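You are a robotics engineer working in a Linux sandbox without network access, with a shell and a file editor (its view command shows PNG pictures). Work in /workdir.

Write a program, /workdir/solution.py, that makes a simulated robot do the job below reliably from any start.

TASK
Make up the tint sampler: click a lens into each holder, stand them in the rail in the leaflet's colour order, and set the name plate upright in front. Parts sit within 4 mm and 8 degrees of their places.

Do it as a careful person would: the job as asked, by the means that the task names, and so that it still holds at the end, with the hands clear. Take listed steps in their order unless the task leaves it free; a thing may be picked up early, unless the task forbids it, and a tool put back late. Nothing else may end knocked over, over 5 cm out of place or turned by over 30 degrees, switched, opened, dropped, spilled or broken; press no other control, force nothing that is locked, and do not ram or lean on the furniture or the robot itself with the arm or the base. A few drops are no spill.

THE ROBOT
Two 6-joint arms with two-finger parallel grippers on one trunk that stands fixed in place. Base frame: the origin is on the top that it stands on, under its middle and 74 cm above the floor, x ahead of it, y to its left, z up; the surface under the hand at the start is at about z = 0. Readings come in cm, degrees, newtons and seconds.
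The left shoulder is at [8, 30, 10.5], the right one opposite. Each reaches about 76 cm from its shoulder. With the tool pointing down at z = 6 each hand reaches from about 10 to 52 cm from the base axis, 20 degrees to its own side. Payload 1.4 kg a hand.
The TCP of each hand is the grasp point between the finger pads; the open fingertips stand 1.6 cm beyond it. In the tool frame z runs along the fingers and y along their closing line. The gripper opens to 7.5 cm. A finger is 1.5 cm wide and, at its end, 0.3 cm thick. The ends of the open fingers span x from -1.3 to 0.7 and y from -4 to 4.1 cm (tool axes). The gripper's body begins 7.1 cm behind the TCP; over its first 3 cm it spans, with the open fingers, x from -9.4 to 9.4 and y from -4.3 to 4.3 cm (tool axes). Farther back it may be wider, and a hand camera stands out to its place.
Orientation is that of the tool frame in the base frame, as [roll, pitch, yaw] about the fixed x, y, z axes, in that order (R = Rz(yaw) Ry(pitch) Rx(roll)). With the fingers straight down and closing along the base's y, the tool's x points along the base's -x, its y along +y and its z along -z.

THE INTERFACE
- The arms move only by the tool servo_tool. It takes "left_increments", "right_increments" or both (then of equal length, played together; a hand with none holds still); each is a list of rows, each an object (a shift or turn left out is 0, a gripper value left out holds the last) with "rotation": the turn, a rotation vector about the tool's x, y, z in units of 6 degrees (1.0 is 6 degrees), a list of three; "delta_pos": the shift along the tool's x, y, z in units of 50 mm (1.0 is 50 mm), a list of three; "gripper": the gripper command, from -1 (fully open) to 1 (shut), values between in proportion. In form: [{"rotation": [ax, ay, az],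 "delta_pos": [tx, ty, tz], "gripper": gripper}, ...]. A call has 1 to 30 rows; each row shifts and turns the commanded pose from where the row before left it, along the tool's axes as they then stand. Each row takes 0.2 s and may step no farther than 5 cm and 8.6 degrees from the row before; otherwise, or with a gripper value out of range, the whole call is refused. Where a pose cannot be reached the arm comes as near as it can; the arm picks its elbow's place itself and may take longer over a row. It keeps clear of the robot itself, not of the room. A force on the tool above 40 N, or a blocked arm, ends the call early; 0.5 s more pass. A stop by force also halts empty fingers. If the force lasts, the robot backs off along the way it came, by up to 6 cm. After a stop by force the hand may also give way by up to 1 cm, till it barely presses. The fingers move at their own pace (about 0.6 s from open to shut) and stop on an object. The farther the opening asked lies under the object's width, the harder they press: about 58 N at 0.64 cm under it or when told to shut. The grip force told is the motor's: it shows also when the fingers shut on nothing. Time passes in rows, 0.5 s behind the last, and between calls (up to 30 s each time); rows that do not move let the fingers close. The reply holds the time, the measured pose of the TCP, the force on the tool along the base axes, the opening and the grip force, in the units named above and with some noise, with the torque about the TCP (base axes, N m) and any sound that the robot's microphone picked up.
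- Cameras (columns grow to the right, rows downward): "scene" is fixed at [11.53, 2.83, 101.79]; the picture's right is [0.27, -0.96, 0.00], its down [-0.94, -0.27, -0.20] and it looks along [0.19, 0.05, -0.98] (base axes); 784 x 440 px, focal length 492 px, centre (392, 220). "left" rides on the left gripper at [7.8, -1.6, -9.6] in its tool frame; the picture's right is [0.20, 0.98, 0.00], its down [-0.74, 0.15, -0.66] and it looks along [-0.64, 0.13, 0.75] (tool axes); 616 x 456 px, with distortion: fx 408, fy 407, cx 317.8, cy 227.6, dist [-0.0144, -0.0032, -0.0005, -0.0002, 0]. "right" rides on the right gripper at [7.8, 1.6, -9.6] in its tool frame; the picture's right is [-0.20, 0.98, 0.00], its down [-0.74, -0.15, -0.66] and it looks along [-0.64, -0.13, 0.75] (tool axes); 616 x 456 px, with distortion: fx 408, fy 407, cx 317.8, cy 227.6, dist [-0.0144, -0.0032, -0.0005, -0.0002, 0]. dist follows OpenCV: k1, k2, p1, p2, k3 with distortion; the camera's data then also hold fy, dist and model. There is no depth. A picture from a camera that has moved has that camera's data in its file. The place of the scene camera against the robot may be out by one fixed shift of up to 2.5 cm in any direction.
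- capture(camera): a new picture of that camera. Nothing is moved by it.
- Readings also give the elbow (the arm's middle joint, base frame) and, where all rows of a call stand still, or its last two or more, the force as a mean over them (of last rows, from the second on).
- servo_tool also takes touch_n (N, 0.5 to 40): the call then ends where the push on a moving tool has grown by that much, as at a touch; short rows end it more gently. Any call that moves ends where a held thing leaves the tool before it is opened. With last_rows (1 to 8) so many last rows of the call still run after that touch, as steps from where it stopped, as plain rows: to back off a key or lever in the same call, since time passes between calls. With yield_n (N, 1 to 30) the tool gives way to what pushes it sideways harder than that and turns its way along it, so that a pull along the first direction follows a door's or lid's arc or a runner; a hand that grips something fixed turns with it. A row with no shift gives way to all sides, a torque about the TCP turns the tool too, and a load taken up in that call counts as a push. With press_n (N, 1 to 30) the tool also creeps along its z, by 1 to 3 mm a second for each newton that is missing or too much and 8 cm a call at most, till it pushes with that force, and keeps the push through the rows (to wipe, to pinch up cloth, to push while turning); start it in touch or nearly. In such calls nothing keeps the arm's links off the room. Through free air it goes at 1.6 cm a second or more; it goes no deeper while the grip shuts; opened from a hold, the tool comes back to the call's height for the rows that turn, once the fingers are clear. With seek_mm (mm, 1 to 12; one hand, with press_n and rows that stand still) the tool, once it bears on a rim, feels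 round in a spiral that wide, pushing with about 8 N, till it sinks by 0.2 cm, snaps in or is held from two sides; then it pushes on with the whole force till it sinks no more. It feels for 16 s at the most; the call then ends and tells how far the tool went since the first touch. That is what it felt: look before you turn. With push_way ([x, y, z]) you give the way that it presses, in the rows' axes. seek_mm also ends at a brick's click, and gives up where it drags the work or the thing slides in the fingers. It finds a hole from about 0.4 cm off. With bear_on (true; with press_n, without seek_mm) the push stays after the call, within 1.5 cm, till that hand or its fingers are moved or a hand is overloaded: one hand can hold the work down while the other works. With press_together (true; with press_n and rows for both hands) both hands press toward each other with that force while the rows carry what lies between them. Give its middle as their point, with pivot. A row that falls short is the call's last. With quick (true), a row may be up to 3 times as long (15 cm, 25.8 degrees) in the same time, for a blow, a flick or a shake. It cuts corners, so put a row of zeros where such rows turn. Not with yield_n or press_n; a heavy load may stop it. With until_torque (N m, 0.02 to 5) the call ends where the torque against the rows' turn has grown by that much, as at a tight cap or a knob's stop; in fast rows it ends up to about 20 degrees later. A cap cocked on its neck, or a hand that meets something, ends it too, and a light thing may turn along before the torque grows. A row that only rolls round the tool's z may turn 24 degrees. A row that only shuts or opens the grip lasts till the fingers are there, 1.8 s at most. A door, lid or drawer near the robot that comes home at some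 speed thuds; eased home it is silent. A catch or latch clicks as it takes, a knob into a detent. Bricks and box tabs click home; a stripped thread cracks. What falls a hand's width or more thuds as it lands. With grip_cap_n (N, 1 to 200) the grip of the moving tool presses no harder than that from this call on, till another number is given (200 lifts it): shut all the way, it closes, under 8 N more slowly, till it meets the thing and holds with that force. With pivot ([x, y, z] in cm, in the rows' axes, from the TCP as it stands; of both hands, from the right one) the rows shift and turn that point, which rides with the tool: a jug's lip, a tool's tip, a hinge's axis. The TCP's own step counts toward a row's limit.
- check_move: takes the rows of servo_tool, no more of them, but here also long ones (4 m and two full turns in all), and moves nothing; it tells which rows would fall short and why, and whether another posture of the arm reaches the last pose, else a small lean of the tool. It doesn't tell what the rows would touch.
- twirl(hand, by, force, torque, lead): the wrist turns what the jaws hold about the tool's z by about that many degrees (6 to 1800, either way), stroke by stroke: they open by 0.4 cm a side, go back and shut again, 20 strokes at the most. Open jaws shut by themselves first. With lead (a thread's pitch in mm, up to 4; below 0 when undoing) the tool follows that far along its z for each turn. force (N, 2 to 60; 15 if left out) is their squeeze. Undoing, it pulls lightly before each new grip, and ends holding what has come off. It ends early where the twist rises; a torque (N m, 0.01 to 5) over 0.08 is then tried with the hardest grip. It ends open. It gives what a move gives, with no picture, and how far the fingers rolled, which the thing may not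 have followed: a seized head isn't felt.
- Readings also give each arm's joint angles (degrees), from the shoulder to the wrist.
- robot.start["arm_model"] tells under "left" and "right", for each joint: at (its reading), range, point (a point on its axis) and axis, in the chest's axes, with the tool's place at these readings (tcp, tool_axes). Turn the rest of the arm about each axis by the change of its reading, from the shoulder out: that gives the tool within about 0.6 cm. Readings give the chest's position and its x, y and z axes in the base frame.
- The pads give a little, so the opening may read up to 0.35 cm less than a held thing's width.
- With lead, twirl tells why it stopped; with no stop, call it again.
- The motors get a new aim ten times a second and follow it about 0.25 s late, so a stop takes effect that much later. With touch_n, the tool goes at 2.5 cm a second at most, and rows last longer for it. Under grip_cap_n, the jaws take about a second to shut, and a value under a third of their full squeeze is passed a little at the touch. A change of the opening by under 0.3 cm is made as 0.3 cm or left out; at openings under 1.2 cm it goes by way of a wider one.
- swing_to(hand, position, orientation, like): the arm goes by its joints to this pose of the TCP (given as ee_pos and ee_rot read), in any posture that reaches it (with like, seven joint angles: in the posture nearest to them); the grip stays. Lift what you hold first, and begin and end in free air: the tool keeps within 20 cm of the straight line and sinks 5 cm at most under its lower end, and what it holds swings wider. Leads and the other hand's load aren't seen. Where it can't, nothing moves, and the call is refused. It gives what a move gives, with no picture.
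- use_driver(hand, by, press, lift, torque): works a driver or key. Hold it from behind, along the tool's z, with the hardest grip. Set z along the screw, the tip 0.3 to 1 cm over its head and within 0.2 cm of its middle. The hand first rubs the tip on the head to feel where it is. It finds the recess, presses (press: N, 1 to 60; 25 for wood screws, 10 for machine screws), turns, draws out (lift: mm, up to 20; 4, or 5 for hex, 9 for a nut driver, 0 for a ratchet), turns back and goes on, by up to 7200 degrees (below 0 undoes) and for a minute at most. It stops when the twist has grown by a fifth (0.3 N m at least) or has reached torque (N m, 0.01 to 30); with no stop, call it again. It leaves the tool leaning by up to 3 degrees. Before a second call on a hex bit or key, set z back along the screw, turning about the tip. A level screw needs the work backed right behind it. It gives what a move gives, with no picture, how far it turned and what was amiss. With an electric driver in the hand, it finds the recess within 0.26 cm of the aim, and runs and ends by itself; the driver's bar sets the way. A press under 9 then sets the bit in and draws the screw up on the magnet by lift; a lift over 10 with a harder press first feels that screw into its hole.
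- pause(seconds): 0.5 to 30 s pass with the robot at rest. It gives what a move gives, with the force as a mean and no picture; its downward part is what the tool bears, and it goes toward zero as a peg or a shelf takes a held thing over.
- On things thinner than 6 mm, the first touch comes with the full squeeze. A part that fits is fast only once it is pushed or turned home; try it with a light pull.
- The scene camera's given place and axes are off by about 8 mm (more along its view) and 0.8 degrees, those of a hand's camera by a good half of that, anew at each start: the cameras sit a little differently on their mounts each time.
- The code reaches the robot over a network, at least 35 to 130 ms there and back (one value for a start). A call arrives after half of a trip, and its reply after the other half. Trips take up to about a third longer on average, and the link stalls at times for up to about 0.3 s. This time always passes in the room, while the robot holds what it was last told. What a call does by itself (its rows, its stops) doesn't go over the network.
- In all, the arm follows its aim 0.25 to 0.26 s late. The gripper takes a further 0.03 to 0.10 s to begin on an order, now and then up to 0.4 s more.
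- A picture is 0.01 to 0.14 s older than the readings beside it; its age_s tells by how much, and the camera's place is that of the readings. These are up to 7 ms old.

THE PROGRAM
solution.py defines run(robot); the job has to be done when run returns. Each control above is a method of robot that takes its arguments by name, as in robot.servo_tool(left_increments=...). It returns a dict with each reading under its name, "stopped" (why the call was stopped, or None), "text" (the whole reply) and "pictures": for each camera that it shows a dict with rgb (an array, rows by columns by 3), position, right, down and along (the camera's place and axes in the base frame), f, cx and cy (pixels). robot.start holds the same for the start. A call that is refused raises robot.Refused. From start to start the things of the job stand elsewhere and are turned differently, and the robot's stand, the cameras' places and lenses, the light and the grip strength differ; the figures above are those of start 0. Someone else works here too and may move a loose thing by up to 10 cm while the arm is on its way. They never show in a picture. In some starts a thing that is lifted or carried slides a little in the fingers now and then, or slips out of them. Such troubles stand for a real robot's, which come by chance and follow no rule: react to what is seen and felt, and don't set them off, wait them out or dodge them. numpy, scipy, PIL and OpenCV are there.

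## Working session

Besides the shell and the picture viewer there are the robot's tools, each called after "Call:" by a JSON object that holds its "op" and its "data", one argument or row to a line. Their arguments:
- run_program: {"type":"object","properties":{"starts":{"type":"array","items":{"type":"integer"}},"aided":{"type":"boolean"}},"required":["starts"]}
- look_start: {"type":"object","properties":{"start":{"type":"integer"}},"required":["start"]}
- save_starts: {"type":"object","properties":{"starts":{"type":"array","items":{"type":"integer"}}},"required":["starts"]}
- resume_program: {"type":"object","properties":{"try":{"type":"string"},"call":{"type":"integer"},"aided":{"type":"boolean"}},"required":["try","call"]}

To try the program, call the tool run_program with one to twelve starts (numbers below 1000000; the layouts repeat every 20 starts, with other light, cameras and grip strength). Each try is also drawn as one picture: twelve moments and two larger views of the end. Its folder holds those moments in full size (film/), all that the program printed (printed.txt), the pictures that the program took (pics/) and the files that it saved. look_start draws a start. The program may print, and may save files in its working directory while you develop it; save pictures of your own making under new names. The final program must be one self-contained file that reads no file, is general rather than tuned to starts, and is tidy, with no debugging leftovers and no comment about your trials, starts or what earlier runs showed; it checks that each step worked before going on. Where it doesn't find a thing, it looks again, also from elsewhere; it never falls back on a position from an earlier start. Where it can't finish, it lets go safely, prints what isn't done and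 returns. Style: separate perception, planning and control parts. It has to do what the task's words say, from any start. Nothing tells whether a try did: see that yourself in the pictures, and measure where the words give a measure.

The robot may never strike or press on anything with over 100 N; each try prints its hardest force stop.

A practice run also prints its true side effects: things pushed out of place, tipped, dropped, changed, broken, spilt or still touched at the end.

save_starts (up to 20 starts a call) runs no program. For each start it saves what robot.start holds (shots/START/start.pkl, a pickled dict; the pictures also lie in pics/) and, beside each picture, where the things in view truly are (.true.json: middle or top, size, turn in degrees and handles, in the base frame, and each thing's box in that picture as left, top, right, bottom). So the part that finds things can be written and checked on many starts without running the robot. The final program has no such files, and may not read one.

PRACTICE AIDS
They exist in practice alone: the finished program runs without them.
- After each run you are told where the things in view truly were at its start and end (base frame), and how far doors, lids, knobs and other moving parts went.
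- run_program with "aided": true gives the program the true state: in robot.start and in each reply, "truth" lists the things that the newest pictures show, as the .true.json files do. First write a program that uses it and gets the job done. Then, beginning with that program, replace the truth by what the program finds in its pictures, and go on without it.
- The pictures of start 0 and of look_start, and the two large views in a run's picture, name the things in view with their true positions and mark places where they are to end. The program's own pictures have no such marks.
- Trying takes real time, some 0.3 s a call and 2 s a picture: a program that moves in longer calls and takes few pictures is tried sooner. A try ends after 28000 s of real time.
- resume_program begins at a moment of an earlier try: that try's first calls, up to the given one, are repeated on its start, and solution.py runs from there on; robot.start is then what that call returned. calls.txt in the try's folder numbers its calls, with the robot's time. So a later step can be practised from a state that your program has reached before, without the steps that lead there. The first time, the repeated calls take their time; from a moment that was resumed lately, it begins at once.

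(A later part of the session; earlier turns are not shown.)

```bash
cd /workdir/dev; cat p8_job.py
```

```text
# ======================================================================================
# Control: what the hands can do
# ======================================================================================

CLICK_FORCES = (15.0, 20.0, 26.0)
STANDING_FORCE = 4.0
SEATING_FORCES = (4.5, 7.0)
# How far a thing is short of its aim, along its slot, when it counts as home, as caught in the slot, and as blocked.
HOME, CAUGHT, BLOCKED = 0.2, 0.8, 0.85
SLID = np.array([0.4, 0.4, 0.4, 5.0, 5.0, 5.0])


class Hands:
    """Both arms.  One works while the other waits at its side, and each step is checked."""

    def __init__(self, arms, bench):
        self.arms, self.bench = arms, bench
        self.way_out = []

    def working(self):
        return [arm for arm in self.arms if not arm.parked]

    def take_turn(self, arm):
        for other in self.working():
            if other is not arm:
                self.park(other)
        arm.parked = False

    def travel(self, arm, target, gap=None):
        self.take_turn(arm)
        gap = gap if arm.load is None else None
        arm.follow(route_to(arm, target, self.bench.obstacles(), max(arm.gap, gap or 0.0)), gap=gap)

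    def park(self, arm):
        self.travel(arm, arm.true.foot @ tool_pose((22.0, 7.0 * arm.outward, 12.0), 15.0 * arm.outward, 15.0))
        arm.parked = True

    def back_out(self, arm):
        """Leave a tight place by the way that was noted on going in."""
        while self.way_out:
            arm.slide(shifted(arm.tool(), self.way_out.pop()), free=False)

    def look(self, arm):
        before = arm.load and arm.load.frame
        sighting = self.bench.look(arm)
        if sighting is None:
            raise Trouble(f'the {arm.side} camera does not show what was expected')
        if arm.load is not None and not self.is_holding(arm):
            raise Trouble(f'the {self.bench.held.name} has slipped out')
        if arm.load is not None and (np.abs(step_between(before, arm.load.frame)) > SLID).any():
            raise Trouble(f'the {self.bench.held.name} has slid in the fingers')
        return sighting

    def confirm(self, arm, thing):
        """Look, and make sure that the thing, if there is one, is still about where it was."""
        if thing is None:
            return self.look(arm)
        before = thing.middle()
        sighting = self.look(arm)
        if not thing.is_confirmed():
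            thing.lost = True
            raise Trouble(f'the {thing.name} is not where it was')
        if np.linalg.norm(thing.middle() - before) > 0.6:
            raise Trouble(f'the {thing.name} has been moved')
        return sighting

    def is_holding(self, arm):
        least, most = HOLDS[type(self.bench.held)].held_gaps
        return least < arm.gap < most

    @staticmethod
    def come_near(arm, target):
        """Go to a pose just short of a tight place, and take out there what the arm trails."""
        arm.slide(target)
        arm.settle(target, ROUGH)

    def home_in(self, arm, target, thing=None, tolerance=FINE):
        """Bring the tool to a target that is worked out anew after each look."""
        for _ in range(4):
            arm.settle(target(), tolerance)
            self.confirm(arm, thing)
            miss = np.abs(step_between(arm.tool(), target()) / tolerance).max()
            if miss < 1.4:
                return
        if miss > 2.5:
            raise Trouble(f'the {arm.side} arm does not come to rest in its place')

    def take_hold(self, thing, move):
        arm, grip, watched = move.arm, move.grip, None if thing.lost else thing
        self.travel(arm, hover_over(thing.frame @ move.spin) @ grip, HOLDS[type(thing)].open_gap)
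        self.confirm(arm, watched)
        self.way_out = [HOVER * thing.frame[:3, 2]]
        self.come_near(arm, thing.frame @ move.spin @ pose(place=Z * 1.3) @ grip)
        arm.slide(thing.frame @ move.spin @ pose(place=Z * 0.1) @ grip)
        self.home_in(arm, lambda: thing.frame @ move.spin @ grip, watched, GRIPPING)
        arm.relax()
        self.close_on(arm, thing, thing.frame @ move.spin)

    def close_on(self, arm, thing, frame, gaps=(0.0,)):
        """Shut the fingers on a thing at this pose.  They bring it to their middle and square to their pads."""
        least, most = HOLDS[type(thing)].held_gaps
        for gap in gaps:
            arm.send([], 3, gap)
            if not least < arm.gap < most:
                arm.set_gap(HOLDS[type(thing)].open_gap)
                raise Trouble(f'the fingers have missed the {thing.name}')
        self.bench.take(thing)
        held = inverse(arm.tool()) @ frame
        across = Y * np.sign(held[1, 1])
        up = unit(held[:3, 2] * [1, 0, 1])
        arm.load = Body(thing.shape, pose(np.c_[np.cross(across, up), across, up], held[:3, 3] * [1, 0, 1]))

    def rescue(self, lens, arm, tool):
        """Pick up a fallen lens.  Where it offers little to bite on, the fingertips stand on what it lies on."""
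        frame = lens.frame @ flat_pose(0, 0, 0, yaw_of((inverse(lens.frame) @ tool)[:, 1:]) - 90)
        self.travel(arm, shifted(tool, HOVER * Z), FALLEN_LENS_GAP)
        self.look(arm)
        self.way_out = [HOVER * Z]
        self.come_near(arm, shifted(tool, 1.3 * Z))
        arm.slide(shifted(tool, 0.25 * Z))
        self.home_in(arm, lambda: shifted(tool, 0.12 * Z), None, GRIPPING)
        arm.set_gap(2 * RING_MOUTH + 0.2)
        if frame[2, 3] - carry(tool, PAD_OUTLINE)[:, 2].min() < 0.38:
            arm.press(tool, PAD_OUTLINE[2:4].mean(0), -Z * STANDING_FORCE)
        lens.lost = True
        self.close_on(arm, lens, frame, (HOLDS[Lens].held_gaps[0] - 0.15, 0.0))
        self.back_out(arm)

    def pick_up(self, thing, move):
        if thing is not self.bench.held:
            self.take_hold(thing, move)
            self.back_out(move.arm)

    def carry_over(self, arm, goal):
        self.travel(arm, hover_over(goal) @ inverse(arm.load.frame))

    def lowered(self, arm, goal, level):
        """The tool's pose that has the load over the goal, and the lower of load and fingers at this level."""
        tool = goal @ inverse(arm.load.frame)
        lowest = carry(tool, np.r_[hand_points(arm.gap), load_points(arm.load)])[:, 2].min()
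        return shifted(tool, Z * (level - lowest))

    def let_go(self, arm):
        thing = self.bench.held
        thing.frame = arm.tool() @ arm.load.frame
        arm.load = self.bench.held = None
        arm.set_gap(HOLDS[type(thing)].release_gap)
        return thing

    def set_down(self, arm, goal):
        """Lay the load on a free part of the board."""
        self.carry_over(arm, goal)
        self.look(arm)
        if distance_to(carry(goal, arm.load.shape.probes[:, 1]), self.bench.bodies()) < 0.3:
            raise Trouble('the free place on the board is taken')
        self.way_out = [HOVER * Z]
        arm.slide(self.lowered(arm, goal, BOARD_TOP + 0.05))
        thing = self.let_go(arm)
        thing.frame = flat_pose(*thing.frame[:2, 3], goal[2, 3], yaw_of(thing.frame))
        self.back_out(arm)
        self.confirm(arm, thing)

    def lay_in(self, arm, holder, goal):
        """Let the held lens drop into the mouth of the holder's ring."""
        def over_ring(height):
            return self.lowered(arm, holder.frame @ spin, BOARD_TOP + HOLDER_THICKNESS + height)

        spin = inverse(holder.frame) @ goal
        self.carry_over(arm, goal)
        self.confirm(arm, holder)
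        self.way_out = [2.0 * Z]
        self.come_near(arm, over_ring(1.0))
        arm.slide(over_ring(0.3))
        self.home_in(arm, lambda: over_ring(0.22), holder)
        self.bench.fill(holder, self.let_go(arm))
        self.back_out(arm)

    def check_lens(self, arm, holder):
        if not shows_lens(tint_of(self.confirm(arm, holder), holder), holder.lens):
            self.bench.empty(holder)
            raise Trouble('the lens is not in its holder')

    def click(self, arm, holder, touch):
        """Press on the middle of the lens, harder by steps, till it snaps in."""
        self.travel(arm, shifted(holder.frame @ touch, 2.0 * Z), 0.0)
        self.check_lens(arm, holder)
        self.way_out = [2.5 * Z]
        arm.slide(shifted(holder.frame @ touch, 0.35 * Z))
        self.home_in(arm, lambda: shifted(holder.frame @ touch, 0.3 * Z), holder, FAIR)
        arm.heard = ''
        try:
            for force in CLICK_FORCES:
                if 'snap' not in arm.heard:
                    arm.press(holder.frame @ touch, carry(inverse(touch), Z * LENS_TOP), -Z * force)
            self.back_out(arm)
        finally:
            holder.clicked = 'snap' in arm.heard
        if not holder.clicked:
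            self.bench.empty(holder)
            raise Trouble('the lens has not clicked')
        self.confirm(arm, holder)

    def insert(self, arm, goal):
        """Slide the load down its slot, and let go once it is felt to be home."""
        def tool_at(offset):
            return self.bench.stand.frame @ in_stand @ pose(place=offset) @ way.lean @ inverse(arm.load.frame)

        way, in_stand = INSERTIONS[type(self.bench.held)], inverse(self.bench.stand.frame) @ goal
        self.carry_over(arm, goal)
        self.look(arm)
        for offset in way.approach:
            self.way_out = [(HOVER - offset[2]) * goal[:3, 2]]
            self.come_near(arm, tool_at(offset))
        self.home_in(arm, lambda: tool_at(way.entry))
        self.bench.note_touch()
        arm.settle(tool_at(way.mouth), FAIR, 3)
        for offset in way.descent:
            arm.slide(tool_at(offset), pace=0.3, free=False)
        if self.height_in_slot(arm) < way.descent[-1] @ way.up + BLOCKED:
            arm.slide(tool_at(way.bottom), pace=0.3, free=False)
            if self.push(arm, self.bench.stand.frame @ in_stand) < CAUGHT:
                return self.leave_in_slot(arm)
        arm.slide(tool_at(way.entry), pace=0.3, free=False)
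        raise Trouble(f'the {self.bench.held.name} does not go into its slot')

    def foot_in_slot(self, arm):
        """Where the load's foot is, from its place at the bottom of the slot."""
        foot = INSERTIONS[type(self.bench.held)].foot
        return carry(inverse(self.bench.goal_of(self.bench.held)) @ arm.tool() @ arm.load.frame, foot) - foot

    def height_in_slot(self, arm):
        return self.foot_in_slot(arm) @ INSERTIONS[type(self.bench.held)].up

    def push(self, arm, goal):
        """Push the load down its slot, and tell how far it stays short of the bottom."""
        way = INSERTIONS[type(self.bench.held)]
        start = goal @ pose(place=way.up * max(0.0, self.height_in_slot(arm))) @ inverse(arm.load.frame)
        self.bench.note_touch()
        for force in SEATING_FORCES:
            foot = arm.press(start, carry(arm.load.frame, way.foot), force * goal[:3, :3] @ way.push)
            short = (carry(inverse(goal), foot) - way.foot) @ way.up
            if short < HOME:
                break
        return short

    def leave_in_slot(self, arm):
        """Let go and draw back.  The thing counts as lost until it is seen in its slot."""
        thing = self.let_go(arm)
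        thing.lost = True
        self.way_out = [HOVER * self.bench.goal_of(thing)[:3, 2]]
        self.back_out(arm)
        self.look(arm)

    def push_home(self, thing, move):
        """Take hold of a thing that stands in its slot, and push it down."""
        self.take_hold(thing, move)
        self.push(move.arm, move.goal)
        self.leave_in_slot(move.arm)

    def is_caught(self, arm):
        """Whether the load is so far down its slot that pulling it back could drag the stand along."""
        return self.bench.goal_of(self.bench.held) is not None and np.linalg.norm(self.foot_in_slot(arm)) < CAUGHT

    def recover(self):
        """After a trouble, take note of a load that has gone, and get clear."""
        for arm, _ in itertools.product(self.working(), range(2)):
            with contextlib.suppress(Trouble):
                arm.send([], 2)
                if arm.load is not None and not self.is_holding(arm):
                    self.let_go(arm).lost = True
                elif arm.load is not None and self.is_caught(arm):
                    self.leave_in_slot(arm)
                self.back_out(arm)


# ======================================================================================
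# The job
# ======================================================================================

MOST_TROUBLES = 12
TRIES_A_GRIP = 4  # the last of them is to lay the thing down, to be taken anew
ROUNDS = 3

# Places to look at on an arm's own side: x, y outward, and how far the hand is swung outward.
SURVEY = ((-14.5, 9, -15), (-14.5, 22, 15), (-14.5, 33, 30), (-1.5, 31, 0), (-14.5, 0, 0))
WIDER_SURVEY = ((-17, 28, -30), (-17, 17, 40), (-17, 6, 30), (-14, 37, -40), (-1.5, 31, -35), (-9, 14, 0),
                (-9, 25, -40), (-1.5, 36, 35), (-17, -4, -20), (-17, 22, -50))
AT_STAND = ((-6, 12, 0), (-8, 17, 25), (-8, 6, -25))
# Poses of the tool for reading the leaflet and for inspecting the rail: x, y outward, yaw outward and pitch.
READING = ((-6, 3, -10, 58), (-8, 9, -5, 35), (-6, 3, -10, 45), (-8, 3, 15, 40), (-8, 9, -40, 40))
INSPECTING = ((-9, 2, -5, 15), (-7, 14, -5, 35), (-7, 4, -15, 35))


class Job:
    def __init__(self, robot):
        self.arms = [Arm(robot, 'right'), Arm(robot, 'left')]
        self.bench = Bench()
        self.planner = Planner(self.arms, self.bench)
        self.hands = Hands(self.arms, self.bench)

    def carry_out(self):
        for arm in self.arms:
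            self.get_bearings(arm)
            self.look_round([(arm, spot) for spot in SURVEY], lambda: False)
        for _ in range(ROUNDS):
            self.look_round(itertools.product(self.working_first(), WIDER_SURVEY),
                            lambda: not any(map(self.bench.missing, (Lens, Holder, Plate))))
            for step, thing in iter(self.next_step, None):
                if not self.attempt(step, thing):
                    thing.troubles += 1
                    self.regain_bearings()
            self.attempt(self.inspect)
            if not self.left_undone():
                return

    def attempt(self, step, *arguments):
        try:
            step(*arguments)
            return True
        except Trouble as trouble:
            print(f'Trouble: {trouble}.')
            self.hands.recover()
            return False

    def working_first(self):
        return sorted(self.arms, key=lambda arm: arm.parked)

    def get_bearings(self, arm):
        """Find the arm's camera on its hand, then the stand, first roughly and then exactly."""
        self.hands.take_turn(arm)
        has_camera, sightings = arm.find_own_camera(), []
        for x, y, yaw in ((27.0, 27.0, 0.0), (25.0, 14.0, -15.0)):
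            arm.slide(tool_pose((x, y * arm.outward, 13.0), yaw * arm.outward), pace=2.0, gap=0.0)
            has_camera = has_camera or arm.find_own_camera()
            sightings.append(Sighting(arm.view(), arm.true.camera()))
        arm.true.refer_to(rough_stand_pose(sightings))
        for y, swing in ((17, 0), (17, 25), (17, -25), (10, 0), (24, 0), (12, 30), (22, -30)):
            tool = viewpoint(arm, np.array([-8.0, y * arm.outward, 1.0]), self.bench.bodies(), swing)
            if tool is not None and self.attempt(self.hands.travel, arm, tool):
                if has_camera and self.bench.first_look(arm):
                    return
        raise Trouble(f'the {arm.side} camera does not find the stand')

    def regain_bearings(self):
        """After a picture that did not fit, look at the stand from other places."""
        self.look_round(itertools.product(self.hands.working(), AT_STAND),
                        lambda: not any(arm.astray for arm in self.hands.working()))

    def look_round(self, spots, is_done, gap=0.0):
        sightings = []
        for arm, (x, y, swing) in spots:
            if is_done():
                break
            place = np.array([x, y * arm.outward, BOARD_TOP])
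            tool = viewpoint(arm, place, self.bench.obstacles(), swing * arm.outward, gap)
            if tool is not None and self.attempt(self.hands.travel, arm, tool, gap):
                sightings.append(self.bench.look(arm))
        return list(filter(None, sightings))

    def face_forward(self, poses):
        """Bring each arm in turn to those of the poses that it can reach."""
        for arm, (x, y, yaw, pitch) in itertools.product(self.working_first(), poses):
            tool = tool_pose((x, y * arm.outward, 13.0), yaw * arm.outward, pitch)
            if posture_for(arm, tool)[1] < np.inf and self.attempt(self.hands.travel, arm, tool, 0.0):
                yield arm

    def read_leaflet(self, _):
        """Give each lens that is known its slot."""
        lenses = self.bench.all(Lens) + [holder.lens for holder in self.bench.all(Holder) if holder.lens]
        for arm in self.face_forward(READING):
            printed = leaflet_tints(Sighting(arm.view(), arm.true.camera()))
            slots = None if printed is None else slots_by_colour([lens.tint for lens in lenses], printed)
            if slots is not None:
                for lens, slot in zip(lenses, slots):
                    lens.slot = slot
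                return
        for lens in lenses:
            lens.troubles += MOST_TROUBLES // 2 * (lens.slot is None)
        raise Trouble('the colour order cannot be read from the leaflet')

    def inspect(self, is_done=lambda: False):
        arms = self.face_forward(INSPECTING)
        while not is_done() and (arm := next(arms, None)):
            self.bench.look(arm)

    def next_step(self):
        """The next step and the thing that it is for, in the order of the task; None if there is no more."""
        bench, held = self.bench, self.bench.held
        things = [thing for thing in bench.things if thing.troubles < MOST_TROUBLES]
        if held is not None and held not in things:
            return (self.put_aside, held) if held.troubles < 2 * MOST_TROUBLES else None
        lenses = [thing for thing in things if isinstance(thing, Lens)]
        holders = [thing for thing in things if isinstance(thing, Holder)]
        empty = [holder for holder in holders if holder.lens is None and not holder.lost]
        if isinstance(held, (Lens, Holder)) and (held.troubles - held.troubles_when_taken + 1) % TRIES_A_GRIP == 0:
            return self.put_aside, held
        if isinstance(held, Lens) and empty:
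            return self.fill_step(lenses, empty)
        if isinstance(held, (Holder, Plate)):
            return self.place, held
        for step, waiting in ((self.find_again, [thing for thing in things if thing.lost]),
                              (self.put_aside, [held] * (held is not None)),
                              (self.read_leaflet, [lens for lens in lenses if lens.slot is None]),
                              (self.click, [holder for holder in holders if holder.lens and not holder.clicked])):
            if waiting:
                return step, waiting[0]
        if lenses and empty:
            return self.fill_step(lenses, empty)
        for kind in (Holder, Plate):
            waiting = [thing for thing in things if isinstance(thing, kind)
                       and bench.goal_of(thing) is not None and not bench.is_home(thing)]
            if waiting:
                return self.place, min(waiting, key=lambda thing: self.planner.move(thing, bench.goal_of(thing)).cost)
        return None

    def fill_step(self, lenses, holders):
        lens, holder = self.planner.next_pair([lens for lens in lenses if lens.slot is not None], holders)
        return lambda lens: self.fill(holder, lens), lens

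    def fill(self, holder, lens):
        move = self.fetch(lens, holder.frame @ LENS_DROP)
        if move is not None:
            self.hands.lay_in(move.arm, holder, move.goal)

    def click(self, holder):
        self.hands.click(*self.planner.press(holder))

    def place(self, thing):
        goal = self.bench.goal_of(thing)
        if thing.placed and isinstance(thing, Holder):
            self.hands.push_home(thing, self.planner.direct_move(thing, goal))
        elif move := self.fetch(thing, goal):
            self.hands.insert(move.arm, move.goal)
        else:
            return
        self.inspect(lambda: not thing.lost)
        if not self.bench.is_home(thing):
            raise Trouble(f'the {thing.name} is not seen to be home')

    def fetch(self, thing, goal):
        """Pick a thing up for the move to its goal; where there is none, lay it down in a handier place instead."""
        move, is_last = self.planner.next_move(thing, goal)
        self.hands.pick_up(thing, move)
        if is_last:
            return move
        thing.troubles += 1
        self.hands.set_down(move.arm, move.goal)
        return None

    def put_aside(self, thing):
        move = self.planner.move_aside(thing)
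        self.hands.set_down(move.arm, move.goal)

    def find_again(self, thing):
        """Look round where the thing was last, then at the stand, then over all the board."""
        place = thing.middle()
        arms = sorted(self.arms, key=lambda arm: bearing(arm, place)[1] + 15 * arm.parked)
        near = [(arms[0], (place[0], place[1] * arms[0].outward, swing)) for swing in (0, 40, -40)]
        farther = sorted(itertools.product(arms, SURVEY + WIDER_SURVEY), key=lambda spot: (
            spot[0] is not arms[0], np.hypot(spot[1][0] - place[0], spot[1][1] * spot[0].outward - place[1])))
        sightings = self.look_round(near, lambda: not (thing.lost or isinstance(thing, Lens)), WIDEST_GAP)
        goal = self.bench.goal_of(thing)
        if goal is not None:
            self.inspect(lambda: not thing.lost)
        if isinstance(thing, Lens) and self.bench.search_fallen(sightings, thing):
            return self.rescue(thing)
        if isinstance(thing, Holder) and thing.clicked and thing.lost and self.bench.search_fallen(sightings, thing):
            return self.hands.pick_up(thing, self.planner.next_move(thing, goal)[0])
        self.look_round(farther, lambda: not thing.lost)
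        if thing.lost:
            thing.troubles += MOST_TROUBLES // 2
            raise Trouble(f'the {thing.name} is not to be found')

    def rescue(self, lens):
        """Pick up a fallen lens, unless it lies squarely in a ring, ready to be clicked."""
        for holder in self.bench.all(Holder):
            is_in_mouth = np.linalg.norm((lens.frame - holder.frame)[:2, 3]) < RING_MOUTH - LENS_RADIUS
            if is_in_mouth and holder.lens is None and holder.troubles < 2:
                return self.bench.fill(holder, lens)
        self.hands.rescue(lens, *self.planner.rescue(lens))

    def leave(self):
        """Put down what is still held, and take the hands away."""
        if self.bench.held is not None:
            self.attempt(self.put_aside, self.bench.held)
        for arm in self.hands.working():
            self.attempt(self.hands.park, arm)

    def left_undone(self):
        holders, is_home = self.bench.all(Holder), self.bench.is_home
        counts = (('lenses are not clicked in', SLOTS - sum(holder.clicked for holder in holders)),
                  ('holders are not in the rail', SLOTS - sum(map(is_home, holders))),
                  ('name plate is not in its place', 1 - sum(map(is_home, self.bench.all(Plate)))))
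        return [f'{count} {what}' for what, count in counts if count]


def run(robot):
    job = Job(robot)
    job.attempt(job.carry_out)
    job.leave()
    undone = job.left_undone()
    print('Not done: ' + '; '.join(undone) + '.' if undone else 'The tint sampler is made up.')
```

```bash
cd /workdir/dev; cat p6_plan.py p65_moves.py
```

```text
# ======================================================================================
# Planning: postures and routes
# ======================================================================================

DOWN = np.diag([-1.0, 1.0, -1.0])
LANE_X = -7.4
SHOULDER_HEIGHT = 8.5
LEAST_SHOULDER_ROOM = 9.7


def tool_pose(place, yaw=0.0, pitch=0.0):
    """Fingers down, then leaning forward by the pitch, then turned by the yaw."""
    return pose(turn(Z * yaw) @ turn(-Y * pitch) @ DOWN, place)


def bearing(arm, place):
    """The yaw of a place as seen from an arm's shoulder, and its distance."""
    offset = (place - arm.true.foot[:3, 3])[:2]
    return float(np.degrees(np.arctan2(offset[1], offset[0]))), float(np.linalg.norm(offset))


def shoulder_room(arm, tool):
    """The way from an arm's shoulder to the camera on its hand, for a pose of the tool as the motors read it."""
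    camera = carry(tool, (7.8, -1.6 * arm.outward, -9.6)) - arm.chain.shoulder
    return camera - Z * min(camera[2], SHOULDER_HEIGHT)


def strain_of(arm, joints):
    """How awkward a posture is: near a joint's end or near the arm's own shoulder.  Infinite if too much so."""
    chain = arm.chain
    tool = chain.forward(joints)[0]
    room = np.linalg.norm(shoulder_room(arm, tool)) - LEAST_SHOULDER_ROOM
    margin = min(chain.margin(joints), (joints[2] - chain.limits[2, 0]) / 3)
    if margin < 2.5 or room < 0.6 or np.linalg.norm((tool[:3, 3] - chain.shoulder)[:2]) < 13.5:
        return np.inf
    return (max(0.0, 10 - margin) / 5) ** 2 + max(0.0, 2.2 - room) ** 2


def posture_for(arm, tool):
    """Joint angles that put the tool there, and their strain."""
    yaw, distance = bearing(arm, tool[:3, 3])
    if not 12 < distance < 68:
        return None, np.inf
    guess = arm.chain.home.copy()
    guess[0] += yaw - yaw_of(arm.true.foot)
    guess[5] += wrapped(yaw - yaw_of(tool[:, 1:]) + 90)
    joints = solve_joints(arm.true.tool_and_slopes, tool, guess)
    return joints, np.inf if joints is None else strain_of(arm, joints)


def distance_to(points, bodies):
    least = np.inf
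    for body in bodies:
        own = carry(inverse(body.frame), points)
        least = min([least] + [solid.distance(own) for solid in body.shape.solids])
    return least


def clearance(points, bodies):
    """How far these points keep from the bodies, the board and the leaflet's side of the table."""
    behind_board = BOARD_HALF[0] - STAND_BEHIND_BOARD_MIDDLE + 3.0
    return min(points[:, 2].min() - BOARD_TOP, (behind_board + 0.3 * points[:, 2] - points[:, 0]).min(),
               distance_to(points, bodies))


def load_points(load):
    if load is None:
        return np.zeros((0, 3))
    corners = np.concatenate([solid.corners for solid in load.shape.solids])
    return carry(load.frame, np.r_[corners, [corner + (other - corner) * share for corner, other in
                                             zip(corners[:4], corners[4:8]) for share in (0.25, 0.5, 0.75)]])


def leg_between(arm, first, second, pace):
    """Postures that take the tool straight from one posture's place to another's, or None."""
    start, end = (arm.true.tool_and_slopes(joints)[0] for joints in (first, second))
    count = int(max(1, np.ceil(np.linalg.norm((end - start)[:3, 3]) / pace), np.ceil(np.abs(second - first).max() / 6)))
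    postures = []
    for share in np.arange(1, count + 1) / count:
        guess = first + share * (second - first)
        tool = pose(arm.true.tool_and_slopes(guess)[0][:3, :3], (start + share * (end - start))[:3, 3])
        joints = solve_joints(arm.true.tool_and_slopes, tool, guess)
        if joints is None or arm.chain.margin(joints) < 1.0:
            return None
        postures.append(joints)
    return postures


def route_to(arm, target, bodies, gap, pace=1.6):
    """Postures that lead to the target clear of everything.  A load goes low, and round the stand if it can."""
    start = arm.tool()
    points = np.r_[hand_points(gap), load_points(arm.load)]
    ends = [clearance(carry(tool, points), bodies) for tool in (start, target)]

    def is_clear(joints):
        tool = arm.true.tool_and_slopes(joints)[0]
        needed = [room - 0.1 + 0.25 * np.linalg.norm((tool - end)[:3, 3]) for room, end in zip(ends, (start, target))]
        near_start = np.abs(joints - arm.true.joints).max() < 10
        return (near_start or strain_of(arm, joints) < np.inf) and \
            clearance(carry(tool, points), bodies) > min([1.2] + needed)

    def cost(keys):
        places = np.array([key[:3, 3] for key in keys])
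        along = np.concatenate([np.linspace(first, second, 12) for first, second in zip(places, places[1:])])
        over_stand = (along[1:, 0] > -BASE_HALF[0] - 2) & (np.abs(along[1:, 1]) < BASE_HALF[1] + 2)
        return np.linalg.norm(np.diff(along, axis=0), axis=1) @ (1 + 3 * over_stand * (arm.load is not None))

    options = []
    for height, lane in itertools.product((0.0, 7.0, 9.0, 12.0), (None, LANE_X, 2 * LANE_X)):
        first, last = (shifted(end, Z * max(0.0, height - end[2, 3])) for end in (start, target))
        vias = [] if lane is None else [shifted(end, X * min(0.0, lane - end[0, 3])) for end in (first, last)]
        options.append([start, first] + vias + [last, target])
    for keys in sorted(options, key=cost):
        route = [arm.true.joints]
        for before, key in zip(keys, keys[1:]):
            if np.abs(key - before).max() > 1e-6:
                joints = posture_for(arm, key)[0]
                leg = None if joints is None else leg_between(arm, route[-1], joints, pace)
                if leg is None or not all(map(is_clear, leg)):
                    break
                route += leg + leg[-1:]
        else:
            return route[1:-1] or route
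    raise Trouble(f'the {arm.side} arm has no clear way to {target[:3, 3].round(1)}')


def viewpoint(arm, place, bodies, swing, gap=0.0):
    """A pose from which the arm's camera has this place in the free part of its picture, or None."""
    yaw = bearing(arm, place)[0]
    for pitch, extra in itertools.product((0, 10, -10, 25, 40), (0, 30, -30, 60, -60)):
        tool = tool_pose(place, yaw + swing + extra, pitch) @ pose(place=(2.2 + 0.3 * gap, 0.0, -12.0))
        points = carry(tool, np.r_[hand_points(gap), load_points(arm.load)])
        if posture_for(arm, tool)[1] < 2 and clearance(points, bodies) > 2:
            return tool
    return None


# ======================================================================================
# Planning: grips, and who takes what where
# ======================================================================================

Hold = namedtuple('Hold', 'open_gap held_gaps release_gap')
HOLDS = {Lens: Hold(6.0, (3.8, 4.3), 5.2), Holder: Hold(3.2, (1.0, 1.55), 2.6), Plate: Hold(3.0, (0.08, 0.45), 1.6)}

# A move takes a thing, seen as turned by the spin, with the grip (the tool's pose in the thing's frame) to the goal.
Move = namedtuple('Move', 'cost arm spin grip goal')
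NO_MOVE = Move(np.inf, None, None, None, None)

PITCH_COSTS = {0: 0.0, -10: 0.3, 10: 0.4, 20: 1.5, -20: 2.5, 30: 4.0}
HOVER = 3.0
LENS_DROP = pose(place=(0.0, 0.0, HOLDER_THICKNESS + 0.51))
LENS_TOP = HOLDER_THICKNESS + 0.2
HANDLE_GRIP = 4.2 - HANDLE_END

# The opening with which the fingers come down beside a fallen lens, and the ground that their tips pass over.
FALLEN_LENS_GAP = 5.5
UNDER_FINGERTIPS = box_corners(np.linspace(-0.6, 0.6, 9), np.outer((-1, 1), np.linspace(2.15, 3.05, 10)).ravel(), [0.0])

# Where along the plate it may be gripped, and the cost: near its end, the hand's camera sees that end.
PLATE_GRIP_COSTS = {-2.0: 0.0, -3.0: 0.3, -1.0: 1.0, 0.0: 3.0, 2.0: 5.0, 4.0: 5.0}

# How a thing goes into its slot, in its own axes: its foot, its lean, the way up the slot, the way to push,
# and the offsets that it passes through.  A holder's foot runs down the back wall, and the push on it is
# steeper than the slot, so that it does not shove the stand.
Insertion = namedtuple('Insertion', 'foot lean up push approach entry mouth descent bottom')
HOLDER_FOOT = -X * HANDLE_END
FOOT_TO_WALL = pose(place=HOLDER_FOOT) @ pose(turn(-Y * 1.2)) @ pose(place=-HOLDER_FOOT)
INSERTIONS = {
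    Holder: Insertion(HOLDER_FOOT, FOOT_TO_WALL, X, -unit([1.0, 0.0, 0.36]), [(3.8, 0, 1.8), (3.65, 0, 0.55)],
                      (3.3, 0, 0.45), (2.7, 0, 0.45), [(2.1, 0, 0.3), (1.6, 0, -0.25)], (0.0, 0, -0.25)),
    Plate: Insertion(np.zeros(3), np.eye(4), Z, -Z, [(0, 0, 1.9)],
                     (0, 0, 1.3), (0, 0, 0.75), [(0, 0, 0.3)], (0, 0, 0.0))}


def pinch(place, depth, pitch, yaw=0.0):
    """The tool's pose with the middle of its pads at this place, and its fingertips so far below."""
    pad = carry(tool_pose((0, 0, 0), 0.0, pitch), polygon(PAD_OUTLINE, 0.02, closed=False)[0])
    level = pad[:, 2].min() + depth
    below = pad[pad[:, 2] <= level, 0]
    return flat_pose(*place, yaw) @ tool_pose((-(below.min() + below.max()) / 2, 0.0, -level), 0.0, pitch)


def grips_for(thing):
    """The ways to take a thing, each with its cost."""
    if isinstance(thing, Lens):
        depth = min(0.43, thing.frame[2, 3] - BOARD_TOP)
        return [(cost * 0.43 / depth, pinch((0, 0, 0), depth, pitch)) for pitch, cost in PITCH_COSTS.items()]
    if isinstance(thing, Holder):
        return [(cost + yaw / 180, pinch((HANDLE_GRIP, 0, HANDLE_TOP), 0.62, pitch, yaw))
                for pitch, cost in PITCH_COSTS.items() for yaw in (0, 180)]
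    return [(cost / 2 + extra, pinch((along, 0, PLATE_HEIGHT), 1.6, pitch))
            for pitch, cost in PITCH_COSTS.items() for along, extra in PLATE_GRIP_COSTS.items()]


def hover_over(frame):
    return frame @ pose(place=Z * HOVER)


def stations_at(frame):
    """The outermost poses that a thing has on its way to this place."""
    is_in_rail = frame[2, 0] > 0.5
    return [frame, hover_over(frame)] + [frame @ pose(place=INSERTIONS[Holder].approach[0])] * int(is_in_rail)


class Planner:
    def __init__(self, arms, bench):
        self.arms, self.bench = arms, bench
        self.strains = {}
        self.chance = np.random.default_rng(0)

    def whim(self, thing):
        """A chance cost, so that a thing that has given trouble is tried in other ways."""
        return self.chance.uniform(0.0, 0.7 * thing.troubles)

    def strain(self, arm, tool):
        key = (arm.side, *np.round(tool[:3] * [10, 10, 10, 1]).ravel())
        if key not in self.strains:
            self.strains[key] = posture_for(arm, tool)[1]
        return self.strains[key]

    def effort(self, arm, frame, grip, gap, others):
        """The strain of gripping so at this place and over it; infinite if the fingers have no room."""
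        strain = 0.0
        for station in stations_at(frame):
            if strain < np.inf:
                strain += self.strain(arm, station @ grip)
        if strain == np.inf:
            return strain
        points = carry(frame @ grip, hand_points(gap + 0.4))
        above_board = points + Z * max(0.0, BOARD_TOP - points[:, 2].min())
        return strain if clearance(above_board, others) > -0.05 else np.inf

    def easiest_spin(self, arm, kind, frame, grip, gap, others):
        """The least effort over the turns that leave a thing the same, and that turn."""
        if kind is Lens:
            ahead = bearing(arm, frame[:3, 3])[0] - yaw_of(frame)
            spins = [(abs(extra) / 100, ahead + extra) for extra in (0, 30, -30, 60, -60, 90, -90)]
        else:
            spins = [(0.0, 0.0), (3.0, 180.0)] if kind is Plate else [(0.0, 0.0)]
        best = (np.inf, None)
        for cost, yaw in spins:
            if cost < best[0]:
                spin = flat_pose(0, 0, 0, yaw)
                cost += self.effort(arm, frame @ spin, grip, gap, others)
                best = min(best, (cost, spin), key=lambda option: option[0])
        return best

    def move(self, thing, goal, start=None):
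        """The easiest way to bring a thing, from where it is or from this start, to the goal in one grip."""
        start = thing.frame if start is None else start
        kind, hold = type(thing), HOLDS[type(thing)]
        others = self.bench.bodies(but=thing)
        best = NO_MOVE
        if thing is self.bench.held and start is thing.frame:
            arm = next(arm for arm in self.arms if arm.load is not None)
            putting, turned = self.easiest_spin(arm, kind, goal, inverse(arm.load.frame), hold.release_gap, others)
            return Move(putting, arm, None, None, goal @ turned) if putting < np.inf else best
        for arm, (cost, grip) in itertools.product(self.arms, grips_for(thing)):
            distances = [bearing(arm, frame[:3, 3])[1] for frame in (start, goal)]
            cost += sum(distances) / 200 + self.whim(thing)
            if cost < best.cost and distances[0] < 60:
                taking, spin = self.easiest_spin(arm, kind, start, grip, hold.open_gap, others)
                if cost + taking < best.cost:
                    putting, turned = self.easiest_spin(arm, kind, goal, grip, hold.release_gap, others)
                    if cost + taking + putting < best.cost:
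                        best = Move(cost + taking + putting, arm, spin, grip, goal @ turned)
        return best

    def free_places(self, thing):
        """Poses in which a thing can lie on the board well clear of all else, the nearest first."""
        others = self.bench.bodies(but=thing)
        outline = thing.shape.probes[:, 1]
        yaws = (0, 75, -75, 105, -105) if isinstance(thing, Holder) else (0,)
        middle = pose(place=-thing.shape.probes[:, 0].mean(0) * [1, 1, 0])
        places = [flat_pose(x, y, thing.heights[-1], yaw) @ middle
                  for x in (-11.0, -14.0, -17.0) for y in np.arange(-32.0, 33.0, 4.0) for yaw in yaws]
        for frame in sorted(places, key=lambda frame: np.linalg.norm((frame - thing.frame)[:2, 3])):
            points = carry(frame, outline)
            if points[:, 0].min() > -BOARD_HALF[0] - STAND_BEHIND_BOARD_MIDDLE and distance_to(points, others) > 0.8:
                yield frame

    def next_move(self, thing, goal):
        """The move to the goal, or else to a free place from which there is one; and whether it is the last."""
        direct = self.move(thing, goal)
        best = (direct.cost, direct)
        if not isinstance(thing, Plate):
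            for frame in self.free_places(thing):
                if best[0] < 9.0:
                    break
                onward = self.move(thing, goal, frame)
                first = self.move(thing, frame) if onward.cost + 5 < best[0] else NO_MOVE
                best = min(best, (5 + first.cost + onward.cost, first), key=lambda option: option[0])
        if best[0] == np.inf:
            raise Trouble(f'no arm can bring the {thing.name} to its place')
        return best[1], best[1] is direct

    def direct_move(self, thing, goal):
        move = self.move(thing, goal)
        if move is NO_MOVE:
            raise Trouble(f'no arm can reach the {thing.name}')
        return move

    def move_aside(self, thing):
        for frame in self.free_places(thing):
            move = self.move(thing, frame)
            if move is not NO_MOVE:
                return move
        raise Trouble(f'there is no free place for the {thing.name}')

    def next_pair(self, lenses, holders):
        """The held or else the easiest lens and its holder, when all are paired so that they are easy to bring."""
        costs = np.array([[min(20.0, self.move(lens, holder.frame @ LENS_DROP).cost)
                           + min(8.0, self.move(holder, self.bench.stand.frame @ slot_place(lens.slot)).cost)
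                           for holder in holders] for lens in lenses])
        costs -= 100 * np.array([[lens is self.bench.held] for lens in lenses])
        i, j = min(zip(*linear_sum_assignment(costs)), key=lambda pair: costs[pair])
        return lenses[i], holders[j]

    def rescue(self, lens):
        """The arm and the tool's pose to pinch a fallen lens: across its slope, where the fingertips bite deepest."""
        others, options = self.bench.bodies(but=lens), []
        relief = Relief(others)
        for yaw in range(0, 360, 6):
            level = flat_pose(*lens.frame[:3, 3], yaw)
            askew = LENS_RADIUS * abs(lens.frame[:3, 2] @ level[:3, 1])
            depth = min(0.55, level[2, 3] - relief.under(carry(level, UNDER_FINGERTIPS)).max())
            bite = min(depth, 0.3) + LENS_THICKNESS / 2 - askew
            if askew < 0.25 and bite > 0.03:
                for arm, (pitch, cost) in itertools.product(self.arms, PITCH_COSTS.items()):
                    grip = pinch((0, 0, 0.15 - depth), 0.15, pitch)
                    cost = (0.5 + cost + 4 * askew) / bite + self.effort(arm, level, grip, FALLEN_LENS_GAP, others)
                    options.append((cost + 1.0 * arm.parked + self.whim(lens), arm, level @ grip))
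        cost, *best = min(options, key=lambda option: option[0], default=[np.inf])
        if cost == np.inf:
            raise Trouble('no arm can pinch the fallen lens')
        return best

    def press(self, holder):
        """The arm to press on the middle of the holder's lens, the holder, and the tool's pose on it."""
        options = []
        for arm, (pitch, cost) in itertools.product(self.arms, PITCH_COSTS.items()):
            grip = pinch((0, 0, 0), 0.02, pitch)
            top = holder.frame @ pose(place=Z * LENS_TOP)
            effort, spin = self.easiest_spin(arm, Lens, top, grip, 0.0, self.bench.bodies(but=holder))
            if effort < np.inf:
                cost += effort + bearing(arm, top[:3, 3])[1] / 100 + 1.0 * arm.parked + self.whim(holder)
                options.append((cost, arm, holder, pose(place=Z * LENS_TOP) @ spin @ grip))
        if not options:
            raise Trouble('no arm can press on the lens')
        return min(options, key=lambda option: option[0])[1:]
```

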